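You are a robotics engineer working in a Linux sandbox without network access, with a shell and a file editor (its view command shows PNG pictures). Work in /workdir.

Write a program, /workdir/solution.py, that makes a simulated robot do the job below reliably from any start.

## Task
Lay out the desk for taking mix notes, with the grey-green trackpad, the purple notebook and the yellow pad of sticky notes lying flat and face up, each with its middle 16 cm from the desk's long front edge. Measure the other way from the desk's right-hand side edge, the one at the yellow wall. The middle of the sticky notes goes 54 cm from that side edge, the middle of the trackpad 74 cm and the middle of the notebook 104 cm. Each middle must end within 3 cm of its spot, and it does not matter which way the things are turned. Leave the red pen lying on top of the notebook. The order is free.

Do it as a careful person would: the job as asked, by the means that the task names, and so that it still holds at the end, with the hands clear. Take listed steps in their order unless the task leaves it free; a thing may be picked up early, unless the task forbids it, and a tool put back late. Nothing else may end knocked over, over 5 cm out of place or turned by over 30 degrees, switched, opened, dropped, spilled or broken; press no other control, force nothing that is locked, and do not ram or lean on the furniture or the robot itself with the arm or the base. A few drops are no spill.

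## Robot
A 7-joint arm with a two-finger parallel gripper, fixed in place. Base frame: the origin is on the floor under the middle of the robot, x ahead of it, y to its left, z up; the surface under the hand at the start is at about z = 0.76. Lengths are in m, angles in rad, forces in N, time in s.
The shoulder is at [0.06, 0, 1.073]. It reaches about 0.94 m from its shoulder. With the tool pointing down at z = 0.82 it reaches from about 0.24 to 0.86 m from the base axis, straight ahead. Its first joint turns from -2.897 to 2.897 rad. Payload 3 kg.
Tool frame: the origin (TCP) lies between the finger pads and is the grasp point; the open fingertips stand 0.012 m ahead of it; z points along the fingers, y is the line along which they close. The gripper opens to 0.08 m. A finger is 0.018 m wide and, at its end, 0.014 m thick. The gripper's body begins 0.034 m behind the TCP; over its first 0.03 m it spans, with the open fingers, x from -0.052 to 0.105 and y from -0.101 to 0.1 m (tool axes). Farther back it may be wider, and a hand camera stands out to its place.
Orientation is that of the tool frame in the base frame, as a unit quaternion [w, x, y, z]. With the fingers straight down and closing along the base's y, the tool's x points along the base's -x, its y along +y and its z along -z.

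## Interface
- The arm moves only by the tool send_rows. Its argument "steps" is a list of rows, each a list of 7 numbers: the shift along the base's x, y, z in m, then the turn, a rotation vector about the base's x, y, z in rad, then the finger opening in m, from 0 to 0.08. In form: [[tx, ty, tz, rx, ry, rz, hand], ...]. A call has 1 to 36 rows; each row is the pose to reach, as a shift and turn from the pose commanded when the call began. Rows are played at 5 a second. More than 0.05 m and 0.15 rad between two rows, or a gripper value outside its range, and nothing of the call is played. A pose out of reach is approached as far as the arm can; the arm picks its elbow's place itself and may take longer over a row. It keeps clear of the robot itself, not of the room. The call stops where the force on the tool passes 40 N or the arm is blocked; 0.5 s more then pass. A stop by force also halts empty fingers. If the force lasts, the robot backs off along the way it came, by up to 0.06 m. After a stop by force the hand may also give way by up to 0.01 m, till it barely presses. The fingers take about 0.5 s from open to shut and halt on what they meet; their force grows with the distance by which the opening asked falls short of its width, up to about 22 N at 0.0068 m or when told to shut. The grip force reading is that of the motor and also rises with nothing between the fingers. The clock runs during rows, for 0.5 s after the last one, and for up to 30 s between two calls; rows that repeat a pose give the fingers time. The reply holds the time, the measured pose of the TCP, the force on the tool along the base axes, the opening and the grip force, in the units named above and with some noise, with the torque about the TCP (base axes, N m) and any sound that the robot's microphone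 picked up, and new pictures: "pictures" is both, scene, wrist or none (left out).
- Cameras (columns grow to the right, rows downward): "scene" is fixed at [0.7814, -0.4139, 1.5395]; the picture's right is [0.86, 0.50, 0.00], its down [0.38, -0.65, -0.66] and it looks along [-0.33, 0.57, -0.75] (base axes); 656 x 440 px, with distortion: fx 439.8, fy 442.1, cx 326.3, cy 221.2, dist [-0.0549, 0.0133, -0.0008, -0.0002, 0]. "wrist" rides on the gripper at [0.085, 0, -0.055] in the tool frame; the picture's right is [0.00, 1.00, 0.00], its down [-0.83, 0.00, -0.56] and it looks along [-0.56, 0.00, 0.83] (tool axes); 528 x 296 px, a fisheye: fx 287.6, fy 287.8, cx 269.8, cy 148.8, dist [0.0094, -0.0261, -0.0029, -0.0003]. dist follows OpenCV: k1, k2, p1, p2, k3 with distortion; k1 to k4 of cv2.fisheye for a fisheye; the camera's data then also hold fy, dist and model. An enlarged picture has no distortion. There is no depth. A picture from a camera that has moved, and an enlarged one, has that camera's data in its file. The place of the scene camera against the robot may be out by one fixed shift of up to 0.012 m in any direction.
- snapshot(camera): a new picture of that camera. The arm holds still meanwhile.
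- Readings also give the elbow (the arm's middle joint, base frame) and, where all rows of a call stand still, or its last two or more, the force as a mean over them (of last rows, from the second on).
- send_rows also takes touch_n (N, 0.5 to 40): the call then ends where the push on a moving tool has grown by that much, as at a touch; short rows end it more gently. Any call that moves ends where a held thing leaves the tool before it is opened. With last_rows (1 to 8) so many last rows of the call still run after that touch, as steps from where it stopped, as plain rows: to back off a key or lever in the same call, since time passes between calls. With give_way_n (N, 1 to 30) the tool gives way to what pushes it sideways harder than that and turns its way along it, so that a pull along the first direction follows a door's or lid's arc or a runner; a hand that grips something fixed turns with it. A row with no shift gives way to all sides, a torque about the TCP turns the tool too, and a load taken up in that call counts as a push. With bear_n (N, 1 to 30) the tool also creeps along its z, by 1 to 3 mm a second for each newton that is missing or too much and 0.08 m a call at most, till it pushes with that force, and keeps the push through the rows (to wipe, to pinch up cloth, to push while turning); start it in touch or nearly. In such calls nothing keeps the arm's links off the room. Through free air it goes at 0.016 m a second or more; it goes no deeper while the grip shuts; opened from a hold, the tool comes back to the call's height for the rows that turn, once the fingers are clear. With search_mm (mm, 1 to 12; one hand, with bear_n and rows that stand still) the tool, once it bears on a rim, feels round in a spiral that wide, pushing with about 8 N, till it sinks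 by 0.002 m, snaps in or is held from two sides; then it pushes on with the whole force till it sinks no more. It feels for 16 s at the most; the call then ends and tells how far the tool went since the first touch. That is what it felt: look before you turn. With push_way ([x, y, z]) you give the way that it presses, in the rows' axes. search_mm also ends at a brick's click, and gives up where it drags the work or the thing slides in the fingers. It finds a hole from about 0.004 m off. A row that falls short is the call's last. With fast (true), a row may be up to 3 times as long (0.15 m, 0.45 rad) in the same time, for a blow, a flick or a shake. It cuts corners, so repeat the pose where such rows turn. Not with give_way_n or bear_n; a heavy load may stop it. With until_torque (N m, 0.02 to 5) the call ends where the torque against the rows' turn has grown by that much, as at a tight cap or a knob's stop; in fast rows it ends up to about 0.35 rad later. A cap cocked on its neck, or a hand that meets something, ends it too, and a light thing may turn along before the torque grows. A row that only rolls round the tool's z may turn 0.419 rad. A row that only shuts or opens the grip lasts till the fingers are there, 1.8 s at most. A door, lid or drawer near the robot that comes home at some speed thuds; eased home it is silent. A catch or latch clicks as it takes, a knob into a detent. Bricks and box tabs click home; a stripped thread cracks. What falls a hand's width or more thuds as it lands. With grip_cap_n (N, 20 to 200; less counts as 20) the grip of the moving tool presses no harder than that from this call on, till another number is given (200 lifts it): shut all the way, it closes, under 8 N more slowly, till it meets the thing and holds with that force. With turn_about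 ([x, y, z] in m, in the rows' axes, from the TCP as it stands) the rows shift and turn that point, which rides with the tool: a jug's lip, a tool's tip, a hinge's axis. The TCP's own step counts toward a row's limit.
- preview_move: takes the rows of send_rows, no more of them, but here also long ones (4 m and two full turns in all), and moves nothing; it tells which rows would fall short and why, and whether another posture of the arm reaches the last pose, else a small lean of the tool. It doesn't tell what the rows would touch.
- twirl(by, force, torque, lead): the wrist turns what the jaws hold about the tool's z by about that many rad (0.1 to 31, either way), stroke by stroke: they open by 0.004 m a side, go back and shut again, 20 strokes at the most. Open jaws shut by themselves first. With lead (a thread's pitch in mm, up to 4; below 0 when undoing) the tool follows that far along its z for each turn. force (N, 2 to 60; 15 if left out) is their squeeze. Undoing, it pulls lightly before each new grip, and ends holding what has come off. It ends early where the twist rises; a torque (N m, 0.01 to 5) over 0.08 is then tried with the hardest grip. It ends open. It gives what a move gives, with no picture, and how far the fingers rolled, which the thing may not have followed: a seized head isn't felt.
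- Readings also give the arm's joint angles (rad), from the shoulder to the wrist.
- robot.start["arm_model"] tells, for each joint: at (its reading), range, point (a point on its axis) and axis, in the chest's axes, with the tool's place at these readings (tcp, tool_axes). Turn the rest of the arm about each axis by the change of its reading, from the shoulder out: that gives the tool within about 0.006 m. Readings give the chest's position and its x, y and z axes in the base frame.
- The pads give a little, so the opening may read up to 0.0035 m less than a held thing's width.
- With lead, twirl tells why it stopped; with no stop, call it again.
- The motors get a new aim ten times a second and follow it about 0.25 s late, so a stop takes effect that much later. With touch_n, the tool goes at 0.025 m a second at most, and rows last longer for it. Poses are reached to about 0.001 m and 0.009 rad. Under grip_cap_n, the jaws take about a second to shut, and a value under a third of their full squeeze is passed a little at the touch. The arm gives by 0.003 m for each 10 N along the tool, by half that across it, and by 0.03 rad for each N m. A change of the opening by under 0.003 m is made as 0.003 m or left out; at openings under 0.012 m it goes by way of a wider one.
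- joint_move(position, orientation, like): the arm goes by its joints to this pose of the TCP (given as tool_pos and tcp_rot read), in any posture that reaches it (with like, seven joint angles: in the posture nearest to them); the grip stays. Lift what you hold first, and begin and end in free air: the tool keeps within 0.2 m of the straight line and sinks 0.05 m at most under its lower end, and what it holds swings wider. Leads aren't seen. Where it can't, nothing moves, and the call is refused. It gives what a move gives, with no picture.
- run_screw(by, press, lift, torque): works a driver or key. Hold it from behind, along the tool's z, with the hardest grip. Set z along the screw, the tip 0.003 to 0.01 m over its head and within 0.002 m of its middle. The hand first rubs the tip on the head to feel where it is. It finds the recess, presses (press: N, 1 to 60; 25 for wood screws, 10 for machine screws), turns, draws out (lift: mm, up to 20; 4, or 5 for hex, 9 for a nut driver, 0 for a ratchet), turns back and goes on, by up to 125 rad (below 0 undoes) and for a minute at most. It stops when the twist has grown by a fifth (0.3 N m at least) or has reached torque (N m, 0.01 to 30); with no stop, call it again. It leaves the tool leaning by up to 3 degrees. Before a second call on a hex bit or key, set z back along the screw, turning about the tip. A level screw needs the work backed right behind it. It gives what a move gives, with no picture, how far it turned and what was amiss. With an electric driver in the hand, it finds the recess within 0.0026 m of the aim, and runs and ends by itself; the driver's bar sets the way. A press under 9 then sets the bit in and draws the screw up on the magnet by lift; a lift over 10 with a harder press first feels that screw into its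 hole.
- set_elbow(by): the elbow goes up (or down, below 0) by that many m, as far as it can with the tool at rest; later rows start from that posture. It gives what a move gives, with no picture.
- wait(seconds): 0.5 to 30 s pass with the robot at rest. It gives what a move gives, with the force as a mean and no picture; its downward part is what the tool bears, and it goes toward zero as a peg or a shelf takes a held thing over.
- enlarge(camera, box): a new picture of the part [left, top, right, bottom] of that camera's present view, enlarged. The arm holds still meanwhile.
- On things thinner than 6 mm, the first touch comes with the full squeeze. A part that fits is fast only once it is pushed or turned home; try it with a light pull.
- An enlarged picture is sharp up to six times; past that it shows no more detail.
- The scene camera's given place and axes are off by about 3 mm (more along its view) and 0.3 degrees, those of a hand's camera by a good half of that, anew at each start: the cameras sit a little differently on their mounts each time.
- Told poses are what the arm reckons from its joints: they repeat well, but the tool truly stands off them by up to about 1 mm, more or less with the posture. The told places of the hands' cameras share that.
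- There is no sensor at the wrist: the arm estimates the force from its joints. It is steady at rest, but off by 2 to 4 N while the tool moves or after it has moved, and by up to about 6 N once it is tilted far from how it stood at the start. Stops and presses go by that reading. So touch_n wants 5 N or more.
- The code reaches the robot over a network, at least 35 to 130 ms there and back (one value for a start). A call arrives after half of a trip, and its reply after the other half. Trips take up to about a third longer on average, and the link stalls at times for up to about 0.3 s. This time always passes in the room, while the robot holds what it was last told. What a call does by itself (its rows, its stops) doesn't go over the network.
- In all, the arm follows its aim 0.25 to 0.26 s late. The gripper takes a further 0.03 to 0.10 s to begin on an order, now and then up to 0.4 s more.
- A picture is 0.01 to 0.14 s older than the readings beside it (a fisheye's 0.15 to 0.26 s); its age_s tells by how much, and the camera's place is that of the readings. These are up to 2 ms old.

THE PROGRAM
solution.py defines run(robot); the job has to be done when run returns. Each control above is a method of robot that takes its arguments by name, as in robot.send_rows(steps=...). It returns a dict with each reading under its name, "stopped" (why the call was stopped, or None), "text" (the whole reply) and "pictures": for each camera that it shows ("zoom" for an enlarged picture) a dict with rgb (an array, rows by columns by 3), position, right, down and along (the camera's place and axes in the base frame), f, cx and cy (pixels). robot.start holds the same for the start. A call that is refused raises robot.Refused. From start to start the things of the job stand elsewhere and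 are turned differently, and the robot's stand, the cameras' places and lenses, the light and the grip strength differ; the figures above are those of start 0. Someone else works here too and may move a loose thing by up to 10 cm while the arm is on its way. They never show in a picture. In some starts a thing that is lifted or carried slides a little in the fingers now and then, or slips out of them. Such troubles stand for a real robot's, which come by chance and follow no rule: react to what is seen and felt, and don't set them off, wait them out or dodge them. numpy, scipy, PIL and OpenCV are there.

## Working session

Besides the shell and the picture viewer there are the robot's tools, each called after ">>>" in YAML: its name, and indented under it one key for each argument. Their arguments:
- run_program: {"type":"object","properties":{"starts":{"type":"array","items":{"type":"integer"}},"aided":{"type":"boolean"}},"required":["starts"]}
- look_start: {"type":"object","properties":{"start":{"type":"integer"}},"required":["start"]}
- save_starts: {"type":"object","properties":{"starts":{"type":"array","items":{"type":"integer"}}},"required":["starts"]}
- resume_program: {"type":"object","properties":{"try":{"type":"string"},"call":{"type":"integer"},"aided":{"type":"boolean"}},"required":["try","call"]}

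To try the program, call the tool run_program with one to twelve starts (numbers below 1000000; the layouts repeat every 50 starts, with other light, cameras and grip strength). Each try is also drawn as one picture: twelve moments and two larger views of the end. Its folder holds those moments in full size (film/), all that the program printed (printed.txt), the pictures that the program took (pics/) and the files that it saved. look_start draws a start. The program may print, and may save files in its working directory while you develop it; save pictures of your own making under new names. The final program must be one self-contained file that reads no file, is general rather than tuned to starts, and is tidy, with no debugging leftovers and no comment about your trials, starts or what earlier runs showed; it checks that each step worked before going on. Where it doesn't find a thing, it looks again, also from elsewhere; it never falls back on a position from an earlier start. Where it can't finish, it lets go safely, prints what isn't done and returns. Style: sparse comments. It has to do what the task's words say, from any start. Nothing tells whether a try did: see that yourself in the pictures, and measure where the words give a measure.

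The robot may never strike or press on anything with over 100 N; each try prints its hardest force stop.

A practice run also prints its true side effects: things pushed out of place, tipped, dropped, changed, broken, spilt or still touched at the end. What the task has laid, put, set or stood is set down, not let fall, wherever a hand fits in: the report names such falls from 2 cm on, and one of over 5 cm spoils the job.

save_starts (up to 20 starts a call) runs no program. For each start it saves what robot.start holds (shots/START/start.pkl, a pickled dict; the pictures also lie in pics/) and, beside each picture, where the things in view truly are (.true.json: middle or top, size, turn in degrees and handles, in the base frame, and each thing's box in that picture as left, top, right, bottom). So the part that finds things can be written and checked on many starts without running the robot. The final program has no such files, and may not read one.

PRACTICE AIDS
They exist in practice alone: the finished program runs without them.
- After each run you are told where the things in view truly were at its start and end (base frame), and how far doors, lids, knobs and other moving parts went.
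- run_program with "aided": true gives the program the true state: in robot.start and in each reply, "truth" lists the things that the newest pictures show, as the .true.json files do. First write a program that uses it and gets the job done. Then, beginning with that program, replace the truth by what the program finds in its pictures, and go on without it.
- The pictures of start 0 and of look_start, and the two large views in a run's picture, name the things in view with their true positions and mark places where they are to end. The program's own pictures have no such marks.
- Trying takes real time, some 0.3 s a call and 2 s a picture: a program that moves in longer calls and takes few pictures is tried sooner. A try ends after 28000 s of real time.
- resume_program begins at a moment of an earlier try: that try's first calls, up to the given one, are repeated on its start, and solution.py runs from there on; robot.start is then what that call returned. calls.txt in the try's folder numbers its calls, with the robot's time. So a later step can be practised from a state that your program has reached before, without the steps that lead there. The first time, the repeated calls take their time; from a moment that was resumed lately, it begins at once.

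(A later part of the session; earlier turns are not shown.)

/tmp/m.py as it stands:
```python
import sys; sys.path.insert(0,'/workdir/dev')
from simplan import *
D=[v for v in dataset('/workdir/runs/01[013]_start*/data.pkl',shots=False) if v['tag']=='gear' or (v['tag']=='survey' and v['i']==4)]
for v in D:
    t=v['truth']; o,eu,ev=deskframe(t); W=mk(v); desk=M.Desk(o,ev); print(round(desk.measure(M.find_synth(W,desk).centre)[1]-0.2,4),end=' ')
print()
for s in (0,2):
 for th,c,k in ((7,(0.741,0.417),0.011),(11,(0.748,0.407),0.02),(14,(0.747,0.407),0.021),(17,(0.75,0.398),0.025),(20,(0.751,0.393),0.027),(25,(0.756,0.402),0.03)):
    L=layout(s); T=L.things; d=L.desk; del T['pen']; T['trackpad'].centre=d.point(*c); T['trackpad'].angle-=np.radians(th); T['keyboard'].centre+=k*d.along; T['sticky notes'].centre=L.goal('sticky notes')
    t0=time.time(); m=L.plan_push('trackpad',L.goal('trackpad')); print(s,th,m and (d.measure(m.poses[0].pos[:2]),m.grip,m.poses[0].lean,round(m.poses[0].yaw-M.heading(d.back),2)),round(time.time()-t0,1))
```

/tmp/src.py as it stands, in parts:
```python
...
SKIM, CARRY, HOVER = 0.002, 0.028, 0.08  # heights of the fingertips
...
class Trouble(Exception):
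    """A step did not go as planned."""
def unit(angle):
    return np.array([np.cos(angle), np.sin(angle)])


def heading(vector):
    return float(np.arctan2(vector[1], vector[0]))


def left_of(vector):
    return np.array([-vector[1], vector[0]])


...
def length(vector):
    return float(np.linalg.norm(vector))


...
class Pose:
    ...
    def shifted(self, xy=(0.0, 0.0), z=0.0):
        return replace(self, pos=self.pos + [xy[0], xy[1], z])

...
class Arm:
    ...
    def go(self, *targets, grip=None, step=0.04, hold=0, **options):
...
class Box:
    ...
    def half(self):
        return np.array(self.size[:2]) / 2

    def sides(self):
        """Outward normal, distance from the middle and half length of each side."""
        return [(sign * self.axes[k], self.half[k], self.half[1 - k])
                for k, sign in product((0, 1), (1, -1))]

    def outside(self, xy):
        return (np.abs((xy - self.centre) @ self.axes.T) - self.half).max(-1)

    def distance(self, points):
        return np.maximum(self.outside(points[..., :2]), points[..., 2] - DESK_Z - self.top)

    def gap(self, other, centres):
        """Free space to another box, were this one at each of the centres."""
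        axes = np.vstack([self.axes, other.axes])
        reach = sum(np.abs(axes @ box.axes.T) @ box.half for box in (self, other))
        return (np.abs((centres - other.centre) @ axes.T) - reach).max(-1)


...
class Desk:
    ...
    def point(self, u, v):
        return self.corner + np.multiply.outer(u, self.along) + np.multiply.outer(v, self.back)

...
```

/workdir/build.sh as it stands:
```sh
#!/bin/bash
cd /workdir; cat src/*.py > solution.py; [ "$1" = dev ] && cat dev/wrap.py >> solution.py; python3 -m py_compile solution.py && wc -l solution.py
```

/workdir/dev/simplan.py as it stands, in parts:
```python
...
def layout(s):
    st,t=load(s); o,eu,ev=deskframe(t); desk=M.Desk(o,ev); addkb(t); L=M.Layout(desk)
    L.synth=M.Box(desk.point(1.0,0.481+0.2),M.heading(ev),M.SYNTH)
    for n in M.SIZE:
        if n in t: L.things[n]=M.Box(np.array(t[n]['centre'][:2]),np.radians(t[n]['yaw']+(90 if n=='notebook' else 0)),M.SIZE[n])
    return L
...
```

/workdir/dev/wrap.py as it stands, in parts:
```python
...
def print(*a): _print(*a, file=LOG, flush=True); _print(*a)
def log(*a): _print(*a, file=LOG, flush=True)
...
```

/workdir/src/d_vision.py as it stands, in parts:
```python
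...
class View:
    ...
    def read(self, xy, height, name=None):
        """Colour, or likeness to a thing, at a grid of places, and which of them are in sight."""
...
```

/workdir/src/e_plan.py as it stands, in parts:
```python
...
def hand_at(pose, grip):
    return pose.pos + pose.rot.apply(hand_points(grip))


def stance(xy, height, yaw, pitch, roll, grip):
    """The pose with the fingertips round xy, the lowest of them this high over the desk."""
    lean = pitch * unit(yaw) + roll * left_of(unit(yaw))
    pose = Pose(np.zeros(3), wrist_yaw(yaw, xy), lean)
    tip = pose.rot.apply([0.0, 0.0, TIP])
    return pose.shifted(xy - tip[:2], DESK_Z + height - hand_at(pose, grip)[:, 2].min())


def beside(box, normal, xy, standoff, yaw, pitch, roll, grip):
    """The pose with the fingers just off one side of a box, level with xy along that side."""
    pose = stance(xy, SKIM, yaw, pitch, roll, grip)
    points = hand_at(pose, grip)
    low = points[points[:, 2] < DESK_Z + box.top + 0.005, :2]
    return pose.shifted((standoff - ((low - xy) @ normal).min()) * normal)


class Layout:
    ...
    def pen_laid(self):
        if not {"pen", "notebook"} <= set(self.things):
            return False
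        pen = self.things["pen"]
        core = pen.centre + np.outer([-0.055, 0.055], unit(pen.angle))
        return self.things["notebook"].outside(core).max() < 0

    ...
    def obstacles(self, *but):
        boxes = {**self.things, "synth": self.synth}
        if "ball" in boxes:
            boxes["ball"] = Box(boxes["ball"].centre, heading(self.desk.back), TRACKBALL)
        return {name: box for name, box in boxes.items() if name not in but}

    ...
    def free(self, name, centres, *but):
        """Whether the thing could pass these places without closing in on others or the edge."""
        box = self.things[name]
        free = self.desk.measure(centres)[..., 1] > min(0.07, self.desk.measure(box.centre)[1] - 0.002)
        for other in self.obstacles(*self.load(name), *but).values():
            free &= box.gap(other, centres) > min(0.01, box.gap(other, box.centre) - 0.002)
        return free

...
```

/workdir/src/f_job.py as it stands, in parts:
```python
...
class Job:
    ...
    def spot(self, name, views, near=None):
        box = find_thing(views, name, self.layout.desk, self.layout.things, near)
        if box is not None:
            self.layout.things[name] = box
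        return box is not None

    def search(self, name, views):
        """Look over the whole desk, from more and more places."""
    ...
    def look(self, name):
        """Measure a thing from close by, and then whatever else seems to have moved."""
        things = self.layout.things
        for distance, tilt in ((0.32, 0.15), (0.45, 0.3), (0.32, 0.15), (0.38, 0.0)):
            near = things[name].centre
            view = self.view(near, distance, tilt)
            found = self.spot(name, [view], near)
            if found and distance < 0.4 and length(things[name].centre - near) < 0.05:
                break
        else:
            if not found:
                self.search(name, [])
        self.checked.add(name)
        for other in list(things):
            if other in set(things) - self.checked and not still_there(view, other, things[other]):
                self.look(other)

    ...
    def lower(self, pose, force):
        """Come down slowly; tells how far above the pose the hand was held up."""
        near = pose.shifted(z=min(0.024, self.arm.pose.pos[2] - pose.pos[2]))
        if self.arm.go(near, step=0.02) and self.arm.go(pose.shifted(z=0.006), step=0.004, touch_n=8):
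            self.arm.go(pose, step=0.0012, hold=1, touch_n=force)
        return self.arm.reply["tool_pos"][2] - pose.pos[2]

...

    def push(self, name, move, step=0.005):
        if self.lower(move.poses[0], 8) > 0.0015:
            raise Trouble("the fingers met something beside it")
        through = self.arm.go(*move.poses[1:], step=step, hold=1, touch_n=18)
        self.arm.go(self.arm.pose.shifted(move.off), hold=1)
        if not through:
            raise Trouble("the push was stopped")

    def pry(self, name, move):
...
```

>>> run_program:
  starts: [0]
  aided: true

```text
start 0: the program ran to its end; ended at 164 s after 94 calls; force stops 0; side effects: none; picture: runs/014_start0/film.png
truly, at the start (base frame, m): trackpad middle [0.788, 0.115, 0.765], turned -90.0 degrees; desk front top [0.52, 0.37, 0.76], turned -90.0 degrees; notebook middle [0.562, 0.477, 0.766], turned -90.0 degrees; pen middle [0.642, 0.112, 0.765], turned 131.0 degrees; sticky notes middle [0.601, -0.1, 0.765], turned 154.0 degrees; left arrow key middle [0.737, 0.326, 0.767], slid to -0.0 (shut 0.0, open 0.001); second control key middle [0.736, 0.353, 0.767], slid to -0.0 (shut 0.0, open 0.001); down arrow key middle [0.737, 0.308, 0.767], slid to -0.0 (shut 0.0, open 0.001); right arrow key middle [0.737, 0.29, 0.767], slid to -0.0 (shut 0.0, open 0.001); menu key middle [0.736, 0.378, 0.767], slid to -0.0 (shut 0.0, open 0.001); second alt key middle [0.736, 0.401, 0.767], slid to -0.0 (shut 0.0, open 0.001); keypad zero key middle [0.738, 0.258, 0.767], slid to -0.0 (shut 0.0, open 0.001); keypad full-stop key middle [0.738, 0.231, 0.767], slid to -0.0 (shut 0.0, open 0.001); up arrow key middle [0.755, 0.308, 0.767], slid to -0.0 (shut 0.0, open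 0.001); second shift key middle [0.754, 0.365, 0.767], slid to -0.0 (shut 0.0, open 0.001); keypad enter key middle [0.738, 0.212, 0.767], slid to -0.0 (shut 0.0, open 0.001)
truly, at the end (base frame, m): trackpad middle [0.752, 0.137, 0.765], turned -116.0 degrees; desk front top [0.52, 0.37, 0.76], turned -90.0 degrees; notebook middle [0.522, 0.429, 0.766], turned -90.0 degrees; pen middle [0.476, 0.424, 0.778], turned -179.0 degrees; sticky notes middle [0.522, -0.076, 0.765], turned 154.0 degrees; menu click button middle [0.71, -0.079, 0.776], slid to -0.0 (shut 0.0, open 0.001); main click button middle [0.707, -0.017, 0.776], slid to -0.0 (shut 0.0, open 0.001); trackball ball middle [0.753, -0.045, 0.795], turned -90.0 degrees; trackball middle [0.748, -0.048, 0.776], turned -88.0 degrees; cassette middle [0.56, -0.34, 0.766], turned -102.0 degrees; cassette middle [0.44, -0.33, 0.766], turned -83.0 degrees; trackpad click plate middle [0.751, 0.138, 0.768], slid to -0.0 (shut 0.0, open 0.001); backup drive middle [0.7, -0.375, 0.765], turned -82.0 degrees; treble b key middle [0.893, 0.065, 0.817], turned to -0.0 degrees (shut 0.0, open 3.0); highest c key middle [0.902, 0.044, 0.817], turned to -0.0 degrees (shut 0.0, open 3.0); treble a key middle [0.892, 0.089, 0.817], turned to -0.0 degrees (shut 0.0, open 3.0)
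truly, parts that move: left arrow key slides from 0 (shut) to 1 (open) mm: -0 at the start, -0 to -0 on the way, -0 at the end; second control key slides from 0 (shut) to 1 (open) mm: -0 at the start, -0 to -0 on the way, -0 at the end; down arrow key slides from 0 (shut) to 1 (open) mm: -0 at the start, -0 to -0 on the way, -0 at the end; right arrow key slides from 0 (shut) to 1 (open) mm: -0 at the start, -0 to -0 on the way, -0 at the end; menu key slides from 0 (shut) to 1 (open) mm: -0 at the start, -0 to -0 on the way, -0 at the end; second alt key slides from 0 (shut) to 1 (open) mm: -0 at the start, -0 to -0 on the way, -0 at the end; keypad zero key slides from 0 (shut) to 1 (open) mm: -0 at the start, -0 to -0 on the way, -0 at the end; keypad full-stop key slides from 0 (shut) to 1 (open) mm: -0 at the start, -0 to -0 on the way, -0 at the end
Not in place: trackpad.
```

```bash
cd /workdir && cat $(ls -d runs/* | tail -1)/log.txt | tail -n +7
```

```text
desk [ 0.358 -0.617] [ 1.    -0.005] err [array([3., 0.]), array([3., 3.])] synth 0.481 views 5
  spot notebook v5 [1.089 0.201] -89 s0.93 err [-5.  2.] 1
drag notebook t22 [1.089 0.201]->[1.04 0.16] g0.06 lean0.00 yaw0.76
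   lower 3.0 F[-3.0, -4.4, 6.9] w0.0601
  spot notebook v7 [1.043 0.161] -89 s0.92 err [-4.  2.] 1
  spot pen v8 [0.729 0.278] 41 s1.28 err [-1. -2.] 0
carry pen t39 [0.729 0.278]->[1.043 0.161] g0.036 lean0.00 yaw-0.85
   lower -0.1 F[-1.1, -2.7, 1.3] w0.0365
   lower 0.0 F[-1.9, -2.1, -0.3] w0.0117
  spot pen v11 [1.039 0.112] -89 s1.31 err [-2. -1.] 0
  spot sticky notes v12 [0.517 0.239] -26 s1.31 err [-1. -2.] -1
drag sticky notes t69 [0.517 0.239]->[0.54 0.16] g0.02 lean0.00 yaw-0.18
   lower 2.8 F[-4.4, -2.4, 8.7] w0.0198
  spot sticky notes v14 [0.54 0.16] -26 s1.28 err [-2. -2.] -0
  spot trackpad v15 [0.733 0.424] 0 s0.80 err [-1. -3.] -0
pry trackpad t86 [0.642 0.396]->[0.674 0.321] g0.0 lean0.21 yaw1.57
   lower -0.0 F[-1.9, -3.7, 1.0] w0.0
  spot trackpad v17 [0.743 0.416] -7 s0.77 err [-1.  1.] 0
  spot trackpad v18 [0.743 0.416] -7 s0.78 err [-0.  0.] 0
  spot trackpad v19 [0.743 0.417] -7 s0.77 err [-1.  1.] -0
  spot keyboard v20 [1.038 0.421] 0 s0.97 
pry trackpad t120 [0.657 0.378]->[0.698 0.307] g0.0 lean0.21 yaw1.45
   lower 0.1 F[-0.8, -2.5, 2.1] w0.0
  spot trackpad v22 [0.754 0.39 ] -26 s0.77 err [-1. -1.] -0
  spot trackpad v23 [0.754 0.39 ] -26 s0.82 err [-1. -0.] -0
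  spot trackpad v24 [0.754 0.389] -26 s0.72 err [-1. -1.] -0
  spot keyboard v25 [1.061 0.424] -1 s0.92 
  spot notebook v26 [1.042 0.161] -89 s0.90 err [-4.  2.] 1
  spot pen v27 [1.039 0.113] -88 s1.32 err [-2. -1.] 1
  spot sticky notes v28 [0.54 0.16] -26 s1.27 err [-2. -2.] -0
Not in place: trackpad.
```

```bash
cd /workdir && python3 - <<'E'
p=open('src/e_plan.py').read()
p=p.replace('''            free &= box.gap(other, centres) > min(0.01, box.gap(other, box.centre) - 0.002)
''','''            now = box.gap(other, box.centre)
            free &= box.gap(other, centres) > (min(0.01, now - 0.002) if now > 0.006 else now - 0.006)
''')
p=p.replace("core = pen.centre + np.outer([-0.055, 0.055], unit(pen.angle))\n        return self.things[\"notebook\"].outside(core).max() < 0","ends = pen.centre + np.outer([1, -1], pen.half[0] * unit(pen.angle))\n        return self.things[\"notebook\"].outside(ends).max() < 0.005")
p=p.replace("pose = stance(xy, SKIM, yaw, pitch, roll, grip)","pose = stance(xy, 0.0, yaw, pitch, roll, grip)")
open('src/e_plan.py','w').write(p)
j=open('src/f_job.py').read()
a=j.index("    def push(self"); b=j.index("        self.arm.go(self.arm.pose.shifted(move.off)")
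j=j[:a]+'''    def push(self, name, move, step=0.005):
        # feel for the desk, so that the fingers run just over it and meet the edge low down
        rise = self.lower(move.poses[0].shifted(z=-0.002), 12) - 0.002
        if rise > 0.002:
            raise Trouble("the fingers met something beside it")
        poses = [pose.shifted(z=rise + 0.0004) for pose in move.poses]
        through = self.arm.go(poses[0], hold=1) and self.arm.go(*poses[1:], step=step, hold=1, touch_n=18)
'''+j[b:]
a=j.index("        things = self.layout.things\n        for distance"); b=j.index("        self.checked.add(name)")
j=j[:a]+'''        things, misses = self.layout.things, 0
        for _ in range(5):
            near = things[name].centre
            view = self.view(near, *((0.32, 0.15), (0.45, 0.3), (0.38, 0.0))[misses])
            if self.spot(name, [view], near):
                if misses != 1 and length(things[name].centre - near) < 0.06:
                    break
                misses = 0
            elif (misses := misses + 1) == 3:
                self.search(name, [])
                break
'''+j[b:]
open('src/f_job.py','w').write(j)
E
sed -i 's/(25,(0.756,0.402),0.03))/(25,(0.756,0.402),0.03),(26,(0.756,0.391),0.034))/; s/^for v in D:/for v in []:/' /tmp/m.py; cat >> /tmp/m.py <<'E'
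L=layout(0); T=L.things; d=L.desk; b=T['trackpad']; del T['pen']
b.centre=d.point(0.747,0.407); b.angle-=np.radians(14); T['keyboard'].centre+=0.021*d.along
n,off,_=max(b.sides(),key=lambda s:s[0]@d.back)
for aside in(0.04,0.058):
  for dy in(0,0.1,-0.1):
   for pitch in (0.2,0.35):
    for roll in(0,-0.1,-0.18):
        p=M.beside(b,n,b.centre+off*n-aside*M.left_of(n),0.004,M.heading(d.back)+dy,pitch,roll,0.0); P=M.hand_at(p,0.0); P=P+np.outer(np.linspace(0,-0.028,5),[*n,0])[:,None]
        ball=[*T['ball'].centre,0.795]
        r=[round(o.distance(P).min()*1000) for k,o in L.obstacles('sticky notes','notebook','trackpad').items()]+[round((np.linalg.norm(P-ball,axis=-1).min()-0.0275)*1000)]
        if min(r)>-2: print(aside,dy,pitch,roll,r)
E
python3 /tmp/m.py; ./build.sh dev
```

```text
0 7 None 0.9
0 11 None 1.6
0 14 None 1.0
0 17 (array([0.708, 0.462]), 0.0, array([0.35, 0.  ]), 0.0) 0.5
0 20 (array([0.724, 0.462]), 0.0, array([0.35, 0.  ]), 0.0) 0.2
0 25 None 0.7
0 26 (array([0.72 , 0.461]), 0.0, array([0.35, 0.  ]), -0.0) 0.1
2 7 None 0.5
2 11 None 1.2
2 14 None 0.6
2 17 (array([0.708, 0.462]), 0.0, array([0.35, 0.  ]), 0.0) 0.4
2 20 (array([0.724, 0.462]), 0.0, array([0.35, 0.  ]), 0.0) 0.2
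2 25 None 0.5
2 26 (array([0.72 , 0.461]), 0.0, array([0.35, 0.  ]), -0.0) 0.1
0.04 0 0.2 0 [41, 12, 1, 2]
0.04 0 0.35 -0.1 [36, 14, 2, 6]
0.04 0 0.35 -0.18 [33, 20, 2, 13]
0.04 0.1 0.35 -0.1 [37, 14, 0, 8]
0.04 0.1 0.35 -0.18 [34, 20, 0, 16]
0.058 0 0.2 -0.1 [53, 16, 0, 0]
0.058 0 0.2 -0.18 [49, 19, -1, 7]
0.058 0 0.35 -0.18 [47, 18, 6, 1]
0.058 0.1 0.2 -0.18 [48, 19, 1, 13]
0.058 0.1 0.35 -0.1 [53, 12, 4, -1]
0.058 0.1 0.35 -0.18 [49, 16, 5, 5]
1054 solution.py
```

>>> run_program:
  starts: [0,2,8]
  aided: true

```text
start 0: the program ran to its end; ended at 209 s after 122 calls; force stops 0; side effects: none; picture: runs/015_start0/film.png
truly, at the start (base frame, m): trackpad middle [0.788, 0.115, 0.765], turned -90.0 degrees; desk front top [0.52, 0.37, 0.76], turned -90.0 degrees; notebook middle [0.562, 0.477, 0.766], turned -90.0 degrees; pen middle [0.642, 0.112, 0.765], turned 131.0 degrees; sticky notes middle [0.601, -0.1, 0.765], turned 154.0 degrees; left arrow key middle [0.737, 0.326, 0.767], slid to -0.0 (shut 0.0, open 0.001); second control key middle [0.736, 0.353, 0.767], slid to -0.0 (shut 0.0, open 0.001); down arrow key middle [0.737, 0.308, 0.767], slid to -0.0 (shut 0.0, open 0.001); right arrow key middle [0.737, 0.29, 0.767], slid to -0.0 (shut 0.0, open 0.001); menu key middle [0.736, 0.378, 0.767], slid to -0.0 (shut 0.0, open 0.001); second alt key middle [0.736, 0.401, 0.767], slid to -0.0 (shut 0.0, open 0.001); keypad zero key middle [0.738, 0.258, 0.767], slid to -0.0 (shut 0.0, open 0.001); keypad full-stop key middle [0.738, 0.231, 0.767], slid to -0.0 (shut 0.0, open 0.001); up arrow key middle [0.755, 0.308, 0.767], slid to -0.0 (shut 0.0, open 0.001); second shift key middle [0.754, 0.365, 0.767], slid to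 -0.0 (shut 0.0, open 0.001); keypad enter key middle [0.738, 0.212, 0.767], slid to -0.0 (shut 0.0, open 0.001)
truly, at the end (base frame, m): trackpad middle [0.522, 0.121, 0.765], turned -110.0 degrees; desk front top [0.52, 0.37, 0.76], turned -90.0 degrees; notebook middle [0.522, 0.428, 0.766], turned -90.0 degrees; pen middle [0.527, 0.424, 0.778], turned -179.0 degrees; sticky notes middle [0.523, -0.077, 0.765], turned 154.0 degrees; menu key middle [0.736, 0.404, 0.767], slid to -0.0 (shut 0.0, open 0.001); second control key middle [0.736, 0.379, 0.767], slid to -0.0 (shut 0.0, open 0.001); second shift key middle [0.754, 0.39, 0.767], slid to -0.0 (shut 0.0, open 0.001); second alt key middle [0.737, 0.427, 0.767], slid to -0.0 (shut 0.0, open 0.001); left arrow key middle [0.735, 0.352, 0.767], slid to -0.0 (shut 0.0, open 0.001); slash key middle [0.755, 0.424, 0.767], slid to -0.0 (shut 0.0, open 0.001); enter key middle [0.772, 0.385, 0.768], slid to -0.0 (shut 0.0, open 0.001); apostrophe key middle [0.773, 0.414, 0.768], slid to -0.0 (shut 0.0, open 0.001); full-stop key middle [0.755, 0.442, 0.767], slid to -0.0 (shut 0.0, open 0.001); down arrow key middle [0.735, 0.333, 0.767], slid to -0.0 (shut 0.0, open 0.001); semicolon key middle [0.773, 0.433, 0.768], slid to -0.0 (shut 0.0, open 0.001)
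truly, parts that move: left arrow key slides from 0 (shut) to 1 (open) mm: -0 at the start, -0 to -0 on the way, -0 at the end; second control key slides from 0 (shut) to 1 (open) mm: -0 at the start, -0 to -0 on the way, -0 at the end; down arrow key slides from 0 (shut) to 1 (open) mm: -0 at the start, -0 to -0 on the way, -0 at the end; right arrow key slides from 0 (shut) to 1 (open) mm: -0 at the start, -0 to -0 on the way, -0 at the end; menu key slides from 0 (shut) to 1 (open) mm: -0 at the start, -0 to -0 on the way, -0 at the end; second alt key slides from 0 (shut) to 1 (open) mm: -0 at the start, -0 to -0 on the way, -0 at the end; keypad zero key slides from 0 (shut) to 1 (open) mm: -0 at the start, -0 to -0 on the way, -0 at the end; keypad full-stop key slides from 0 (shut) to 1 (open) mm: -0 at the start, -0 to -0 on the way, -0 at the end
The desk is laid out.

start 2: the program ran to its end; ended at 277 s after 174 calls; force stops 1, the hardest at 40 N; side effects: none; picture: runs/015_start2/film.png
truly, at the start (base frame, m): trackpad middle [0.838, 0.065, 0.765], turned -90.0 degrees; desk front top [0.57, 0.32, 0.76], turned -90.0 degrees; notebook middle [0.625, 0.624, 0.766], turned -90.0 degrees; pen middle [0.679, 0.309, 0.765], turned 147.0 degrees; sticky notes middle [0.653, -0.191, 0.765], turned 17.0 degrees; down arrow key middle [0.787, 0.258, 0.767], slid to -0.0 (shut 0.0, open 0.001); left arrow key middle [0.787, 0.276, 0.767], slid to -0.0 (shut 0.0, open 0.001); right arrow key middle [0.787, 0.24, 0.767], slid to -0.0 (shut 0.0, open 0.001); second control key middle [0.786, 0.303, 0.767], slid to -0.0 (shut 0.0, open 0.001); keypad zero key middle [0.788, 0.208, 0.767], slid to -0.0 (shut 0.0, open 0.001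); menu key middle [0.786, 0.328, 0.767], slid to -0.0 (shut 0.0, open 0.001); keypad full-stop key middle [0.788, 0.181, 0.767], slid to -0.0 (shut 0.0, open 0.001); second alt key middle [0.786, 0.351, 0.767], slid to -0.0 (shut 0.0, open 0.001); keypad enter key middle [0.788, 0.162, 0.767], slid to -0.0 (shut 0.0, open 0.001)
truly, at the end (base frame, m): trackpad middle [0.571, 0.068, 0.765], turned -109.0 degrees; desk front top [0.57, 0.32, 0.76], turned -90.0 degrees; notebook middle [0.569, 0.374, 0.766], turned -90.0 degrees; pen middle [0.571, 0.37, 0.778], turned -179.0 degrees; sticky notes middle [0.571, -0.131, 0.765], turned 18.0 degrees; menu click button middle [0.76, -0.129, 0.776], slid to -0.0 (shut 0.0, open 0.001); main click button middle [0.757, -0.067, 0.776], slid to -0.0 (shut 0.0, open 0.001); trackpad click plate middle [0.569, 0.068, 0.768], slid to -0.0 (shut 0.0, open 0.001); trackball ball middle [0.803, -0.095, 0.795], turned -90.0 degrees; trackball middle [0.798, -0.098, 0.776], turned -88.0 degrees; cassette middle [0.61, -0.39, 0.766], turned -102.0 degrees; cassette middle [0.49, -0.38, 0.766], turned -83.0 degrees; backup drive middle [0.75, -0.425, 0.765], turned -82.0 degrees; treble b key middle [0.943, 0.015, 0.817], turned to -0.0 degrees (shut 0.0, open 3.0); highest c key middle [0.952, -0.006, 0.817], turned to -0.0 degrees (shut 0.0, open 3.0); treble a key middle [0.942, 0.039, 0.817], turned to -0.0 degrees (shut 0.0, open 3.0)
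truly, parts that move: down arrow key slides from 0 (shut) to 1 (open) mm: -0 at the start, -0 to -0 on the way, -0 at the end; left arrow key slides from 0 (shut) to 1 (open) mm: -0 at the start, -0 to -0 on the way, -0 at the end; right arrow key slides from 0 (shut) to 1 (open) mm: -0 at the start, -0 to -0 on the way, -0 at the end; second control key slides from 0 (shut) to 1 (open) mm: -0 at the start, -0 to -0 on the way, -0 at the end; keypad zero key slides from 0 (shut) to 1 (open) mm: -0 at the start, -0 to -0 on the way, -0 at the end; menu key slides from 0 (shut) to 1 (open) mm: -0 at the start, -0 to -0 on the way, -0 at the end; keypad full-stop key slides from 0 (shut) to 1 (open) mm: -0 at the start, -0 to -0 on the way, -0 at the end; second alt key slides from 0 (shut) to 1 (open) mm: -0 at the start, -0 to -0 on the way, -0 at the end
Notebook: the slide was stopped.
The desk is laid out.

start 8: the program ran to its end; ended at 252 s after 144 calls; force stops 0; side effects: none; picture: runs/015_start8/film.png
truly, at the start (base frame, m): trackpad middle [0.688, 0.427, 0.765], turned -45.0 degrees; desk front top [0.318, 0.417, 0.76], turned -45.0 degrees; notebook middle [0.164, 0.75, 0.766], turned -45.0 degrees; pen middle [0.342, 0.441, 0.765], turned 105.0 degrees; sticky notes middle [0.706, 0.137, 0.765], turned 123.0 degrees; control key middle [0.306, 0.73, 0.767], slid to -0.0 (shut 0.0, open 0.001); fn key middle [0.324, 0.712, 0.767], slid to -0.0 (shut 0.0, open 0.001); alt key middle [0.341, 0.697, 0.767], slid to -0.0 (shut 0.0, open 0.001); shift key middle [0.324, 0.738, 0.767], slid to -0.0 (shut 0.0, open 0.001); letter x key middle [0.358, 0.705, 0.767], slid to -0.0 (shut 0.0, open 0.001); space bar middle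 [0.394, 0.644, 0.767], slid to -0.0 (shut 0.0, open 0.001); letter c key middle [0.371, 0.692, 0.767], slid to -0.0 (shut 0.0, open 0.001); letter v key middle [0.384, 0.68, 0.767], slid to -0.0 (shut 0.0, open 0.001); caps key middle [0.333, 0.754, 0.768], slid to -0.0 (shut 0.0, open 0.001); letter b key middle [0.397, 0.667, 0.767], slid to -0.0 (shut 0.0, open 0.001); letter n key middle [0.41, 0.654, 0.767], slid to -0.0 (shut 0.0, open 0.001)
truly, at the end (base frame, m): trackpad middle [0.495, 0.245, 0.765], turned -66.0 degrees; desk front top [0.318, 0.417, 0.76], turned -45.0 degrees; notebook middle [0.273, 0.459, 0.766], turned -33.0 degrees; pen middle [0.284, 0.452, 0.777], turned 58.0 degrees; sticky notes middle [0.636, 0.105, 0.765], turned 123.0 degrees; menu click button middle [0.77, 0.235, 0.776], slid to -0.0 (shut 0.0, open 0.001); main click button middle [0.724, 0.276, 0.776], slid to -0.0 (shut 0.0, open 0.001); trackpad click plate middle [0.493, 0.244, 0.768], slid to -0.0 (shut 0.0, open 0.001); trackball ball middle [0.776, 0.289, 0.795], turned -45.0 degrees; trackball middle [0.775, 0.283, 0.776], turned -42.0 degrees; cassette middle [0.849, -0.056, 0.766], turned -57.0 degrees; cassette middle [0.757, -0.134, 0.766], turned -38.0 degrees; backup drive middle [0.972, 0.018, 0.765], turned -37.0 degrees; treble b key middle [0.797, 0.465, 0.817], turned to -0.0 degrees (shut 0.0, open 3.0); highest c key middle [0.818, 0.457, 0.817], turned to -0.0 degrees (shut 0.0, open 3.0); treble a key middle [0.78, 0.482, 0.817], turned to -0.0 degrees (shut 0.0, open 3.0)
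truly, parts that move: control key slides from 0 (shut) to 1 (open) mm: -0 at the start, -0 to -0 on the way, -0 at the end; fn key slides from 0 (shut) to 1 (open) mm: -0 at the start, -0 to -0 on the way, -0 at the end; alt key slides from 0 (shut) to 1 (open) mm: -0 at the start, -0 to -0 on the way, -0 at the end; shift key slides from 0 (shut) to 1 (open) mm: -0 at the start, -0 to -0 on the way, -0 at the end; letter x key slides from 0 (shut) to 1 (open) mm: -0 at the start, -0 to -0 on the way, -0 at the end; space bar slides from 0 (shut) to 1 (open) mm: -0 at the start, -0 to -0 on the way, -0 at the end; letter c key slides from 0 (shut) to 1 (open) mm: -0 at the start, -0 to -0 on the way, -0 at the end; letter v key slides from 0 (shut) to 1 (open) mm: -0 at the start, -0 to -0 on the way, -0 at the end
The desk is laid out.
```

```bash
cd /workdir && cat > dev/logs.sh <<'E'
#!/bin/bash
cd /workdir; n=${1:-$(ls runs | tail -1 | cut -c1-3)}
for d in runs/${n}_*; do echo "== $d"; tail -n +7 $d/log.txt | cut -c1-170; done
E
chmod +x dev/logs.sh; dev/logs.sh
```

```text
== runs/015_start0
desk [ 0.359 -0.617] [ 1.    -0.004] err [array([2., 1.]), array([2., 3.])] synth 0.479 views 5
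  spot notebook v5 [1.09 0.2 ] -89 s0.95 err [-5.  2.] 1
drag notebook t23 [1.09 0.2 ]->[1.04 0.16] g0.06 lean0.00 yaw0.76
   lower 3.0 F[-4.6, -4.6, 8.0] w0.0598
  spot notebook v7 [1.042 0.161] -89 s0.90 err [-4.  2.] 0
  spot pen v8 [0.731 0.277] 42 s1.27 err [ 0. -3.] 0
carry pen t41 [0.731 0.277]->[1.042 0.161] g0.036 lean0.00 yaw-0.84
   lower 0.2 F[-1.1, -3.7, 1.7] w0.0365
   lower 0.1 F[-0.9, -2.9, 2.9] w0.0088
  spot pen v11 [1.04  0.163] -89 s1.33 err [-2. -1.] -1
  spot sticky notes v12 [0.517 0.238] -26 s1.31 err [-2. -2.] -1
drag sticky notes t72 [0.517 0.238]->[0.54 0.16] g0.02 lean0.00 yaw-0.18
   lower 2.8 F[-4.3, -1.9, 9.9] w0.0196
  spot sticky notes v14 [0.54  0.158] -26 s1.30 err [-1. -3.] -0
  spot keyboard v15 [1.027 0.42 ] 1 s0.98 
  spot trackpad v16 [0.732 0.425] 1 s0.83 err [-2. -1.] 1
pry trackpad t92 [0.642 0.399]->[0.673 0.323] g0.0 lean0.21 yaw1.58
   lower 1.5 F[-3.5, -3.7, 4.9] w0.0
  spot trackpad v18 [0.747 0.389] -21 s0.74 err [-0. -1.] -0
  spot keyboard v19 [1.052 0.421] -1 s0.93 
push trackpad t123 [0.717 0.461]->[0.734 0.418] g0.0 lean0.35 yaw0.00
   lower 3.2 F[-3.7, -1.2, 5.5] w0.0
  spot trackpad v21 [0.759 0.354] -18 s0.74 err [-0. -1.] -1
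push trackpad t139 [0.735 0.424]->[0.741 0.258] g0.06 lean0.20 yaw-0.32
   lower 2.4 F[-0.6, -4.1, 5.2] w0.0596
  spot trackpad v23 [0.783 0.203] -19 s0.83 err [-1. -1.] -1
push trackpad t162 [0.875 0.235]->[0.819 0.197] g0.06 lean0.00 yaw1.23
   lower 1.8 F[-0.8, -1.6, 3.5] w0.0596
  spot trackpad v25 [0.731 0.174] -20 s0.86 err [-1. -1.] 0
push trackpad t181 [0.706 0.244]->[0.717 0.223] g0.06 lean0.00 yaw-0.34
   lower 1.7 F[-0.1, -2.3, 5.1] w0.0596
  spot trackpad v27 [0.738 0.16 ] -20 s0.84 err [-1. -0.] 0
  spot notebook v28 [1.042 0.161] -89 s0.92 err [-4.  2.] 0
  spot pen v29 [1.04  0.163] -89 s1.32 err [-2. -1.] -0
  spot sticky notes v30 [0.54 0.16] -26 s1.29 err [-1. -2.] -0
  spot keyboard v31 [1.052 0.421] -1 s0.96 
The desk is laid out.
== runs/015_start2
desk [ 0.41  -0.672] [1.    0.001] err [array([-1., -1.]), array([-1., -2.])] synth 0.484 views 6
  spot notebook v6 [1.291 0.217] 90 s1.33 err [-4. -0.] -0
drag notebook t26 [1.279 0.215]->[1.108 0.158] g0.06 lean0.20 yaw0.82
   lower 3.8 F[-1.9, -1.2, 6.9] w0.0601
  spot notebook v8 [1.122 0.16 ] -89 s0.94 err [-5. -1.] 1
  spot keyboard v9 [1.029 0.424] 1 s0.87 
  spot pen v10 [0.955 0.306] 57 s1.31 err [-25.  35.] -180
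  spot sticky notes v11 [0.479 0.242] -72 s1.31 err [-1. -2.] 1
drag notebook t51 [1.122 0.16 ]->[1.04 0.12] g0.06 lean0.00 yaw0.72
   lower 3.0 F[-2.4, -1.5, 6.5] w0.0601
  spot notebook v13 [1.042 0.121] -89 s0.98 err [-4. -0.] 1
  spot pen v14 [0.959 0.263] 85 s1.27 err [-2. -3.] -1
drag notebook t70 [1.042 0.121]->[1.09 0.16] g0.06 lean0.00 yaw0.67
   lower 2.9 F[-3.0, -1.3, 6.6] w0.0598
   !! hover notebook t 79.2 z 0.0129 stopped in row 2: the force on the tool passed its limit at 40 N (the readings are from after the stop); the commanded pose is now th
Notebook: the slide was stopped.
  spot notebook v16 [1.043 0.122] -89 s0.94 err [-4.  0.] 1
drag notebook t82 [1.043 0.122]->[1.09 0.16] g0.06 lean0.00 yaw0.67
   lower 3.1 F[-2.3, -0.9, 6.3] w0.0601
  spot notebook v18 [1.088 0.16 ] -89 s0.92 err [-5. -1.] 1
  spot pen v19 [0.96  0.264] 86 s1.27 err [-2. -3.] -0
  spot sticky notes v20 [0.479 0.243] -72 s1.31 err [-2. -1.] 1
carry pen t102 [0.96  0.264]->[1.088 0.16 ] g0.036 lean0.00 yaw-0.07
   lower 0.2 F[-0.2, 0.1, 1.3] w0.0361
   lower -1.3 F[0.0, 0.2, -0.2] w0.0088
  spot pen v23 [1.086 0.161] -90 s1.33 err [-2. -2.] -0
  spot notebook v24 [1.089 0.161] -89 s0.90 err [-4.  0.] 1
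drag notebook t129 [1.089 0.161]->[1.04 0.16] g0.06 lean0.00 yaw0.69
   lower 3.1 F[-2.1, -1.5, 6.7] w0.0601
  spot notebook v26 [1.041 0.16 ] -89 s0.90 err [-4. -0.] 1
  spot sticky notes v27 [0.479 0.242] -73 s1.30 err [-2. -2.] 1
drag sticky notes t146 [0.479 0.242]->[0.54 0.16] g0.02 lean0.00 yaw-0.32
   lower 2.9 F[-2.8, 1.1, 7.4] w0.0204
  spot sticky notes v29 [0.539 0.16 ] -73 s1.30 err [-1. -2.] -0
  spot trackpad v30 [0.735 0.43 ] 1 s0.78 err [-1.  1.] 1
pry trackpad t163 [0.644 0.403]->[0.676 0.328] g0.0 lean0.21 yaw1.58
   lower 2.0 F[-1.2, 0.9, 4.1] w0.0
  spot trackpad v32 [0.751 0.39 ] -22 s0.64 err [-0. -1.] 0
  spot keyboard v33 [1.056 0.425] -1 s0.82 
push trackpad t193 [0.72  0.462]->[0.737 0.419] g0.0 lean0.35 yaw0.00
   lower 3.3 F[-3.3, 0.4, 7.1] w0.0
  spot trackpad v35 [0.764 0.356] -19 s0.61 err [ 1. -1.] 1
push trackpad t209 [0.739 0.426]->[0.748 0.26 ] g0.06 lean0.20 yaw-0.33
   lower 2.8 F[-1.0, 0.9, 5.5] w0.0598
  spot trackpad v37 [0.791 0.204] -19 s0.56 err [-0. -2.] -0
push trackpad t231 [0.883 0.236]->[0.822 0.194] g0.06 lean0.00 yaw1.24
   lower 2.1 F[-1.5, 0.8, 5.8] w0.0601
  spot trackpad v39 [0.734 0.174] -19 s0.58 err [-0. -3.] -0
push trackpad t250 [0.71  0.245]->[0.718 0.224] g0.06 lean0.00 yaw-0.33
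   lower 1.8 F[-2.1, 1.5, 5.6] w0.0601
  spot trackpad v41 [0.739 0.16 ] -19 s0.50 err [-0. -3.] -0
  spot notebook v42 [1.042 0.161] -89 s0.90 err [-4.  0.] 1
  spot keyboard v43 [1.056 0.425] -1 s0.86 
  spot pen v44 [1.039 0.16 ] -89 s1.32 err [-2. -2.] -0
  spot sticky notes v45 [0.539 0.16 ] -72 s1.28 err [-1. -2.] -0
The desk is laid out.
== runs/015_start8
desk [ 0.904 -0.393] [0.707 0.708] err [array([3., 1.]), array([3., 1.])] synth 0.481 views 5
  spot notebook v5 [1.325 0.287] -90 s1.12 err [-5.  1.] 1
drag notebook t26 [1.325 0.287]->[1.14 0.16] g0.06 lean0.00 yaw0.64
   lower 2.6 F[-0.5, -2.7, 6.3] w0.0598
  spot notebook v7 [1.194 0.208] -77 s1.06 err [-6.  2.] 1
  spot notebook v8 [1.195 0.21 ] -77 s0.83 err [-6.  3.] 1
drag notebook t46 [1.195 0.21 ]->[1.12 0.13] g0.06 lean0.00 yaw0.55
   lower 2.7 F[-1.7, -2.7, 5.7] w0.0598
  spot notebook v10 [1.119 0.13 ] -77 s0.83 err [-7.  3.] 1
  spot pen v11 [0.988 0.193] -30 s1.29 err [1. 0.] 0
  spot ball v12 [0.571 0.389] -16 s1.15 
carry pen t67 [0.988 0.193]->[1.119 0.13 ] g0.036 lean0.00 yaw1.05
   lower 0.0 F[0.7, 0.1, 2.1] w0.0364
   lower 0.0 F[1.7, 0.5, -0.7] w0.0085
  spot pen v15 [1.113 0.133] -76 s1.31 err [-0.  3.] 1
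  spot notebook v16 [1.12 0.13] -77 s0.81 err [-6.  3.] 1
drag notebook t94 [1.12 0.13]->[1.04 0.16] g0.06 lean0.00 yaw0.50
   lower 2.9 F[0.3, -3.5, 6.8] w0.0598
  spot notebook v18 [1.042 0.159] -77 s0.78 err [-6.  2.] 1
  spot sticky notes v19 [0.512 0.232] -12 s1.30 err [-2. -3.] 0
drag sticky notes t113 [0.512 0.232]->[0.54 0.16] g0.02 lean0.00 yaw-0.58
   lower 2.6 F[-0.9, 0.4, 3.2] w0.0201
  spot sticky notes v21 [0.54 0.16] -12 s1.28 err [-1. -3.] 0
  spot trackpad v22 [0.73  0.426] 0 s0.79 err [-2. -2.] 0
pry trackpad t131 [0.64  0.398]->[0.672 0.323] g0.0 lean0.21 yaw1.57
   lower 1.7 F[-1.1, -0.1, 1.6] w0.0
  spot trackpad v24 [0.744 0.389] -22 s0.75 err [-1. -1.] -1
  spot keyboard v25 [1.048 0.422] -1 s0.61 
push trackpad t164 [0.713 0.46 ]->[0.73  0.418] g0.0 lean0.35 yaw0.00
   lower 3.1 F[-1.3, -0.7, 4.1] w0.0
  spot trackpad v27 [0.756 0.353] -20 s0.74 err [-2. -3.] -1
push trackpad t183 [0.731 0.423]->[0.742 0.257] g0.06 lean0.20 yaw-0.35
   lower 2.7 F[-0.3, -0.2, 2.9] w0.0598
  spot trackpad v29 [0.786 0.204] -20 s0.76 err [-2. -1.] -0
push trackpad t205 [0.877 0.238]->[0.82  0.197] g0.06 lean0.00 yaw1.22
   lower 1.7 F[0.7, -0.6, 3.5] w0.0598
  spot trackpad v31 [0.732 0.173] -21 s0.75 err [-1. -1.] -1
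push trackpad t228 [0.706 0.243]->[0.716 0.223] g0.06 lean0.00 yaw-0.37
   lower 1.7 F[-0.6, -0.4, 3.6] w0.0598
  spot trackpad v33 [0.738 0.161] -21 s0.77 err [-1. -2.] -0
  spot notebook v34 [1.042 0.16 ] -77 s0.77 err [-7.  3.] 1
  spot pen v35 [1.035 0.162] -76 s1.30 err [-1.  3.] 1
  spot sticky notes v36 [0.539 0.161] -12 s1.29 err [-2. -2.] 0
The desk is laid out.
```

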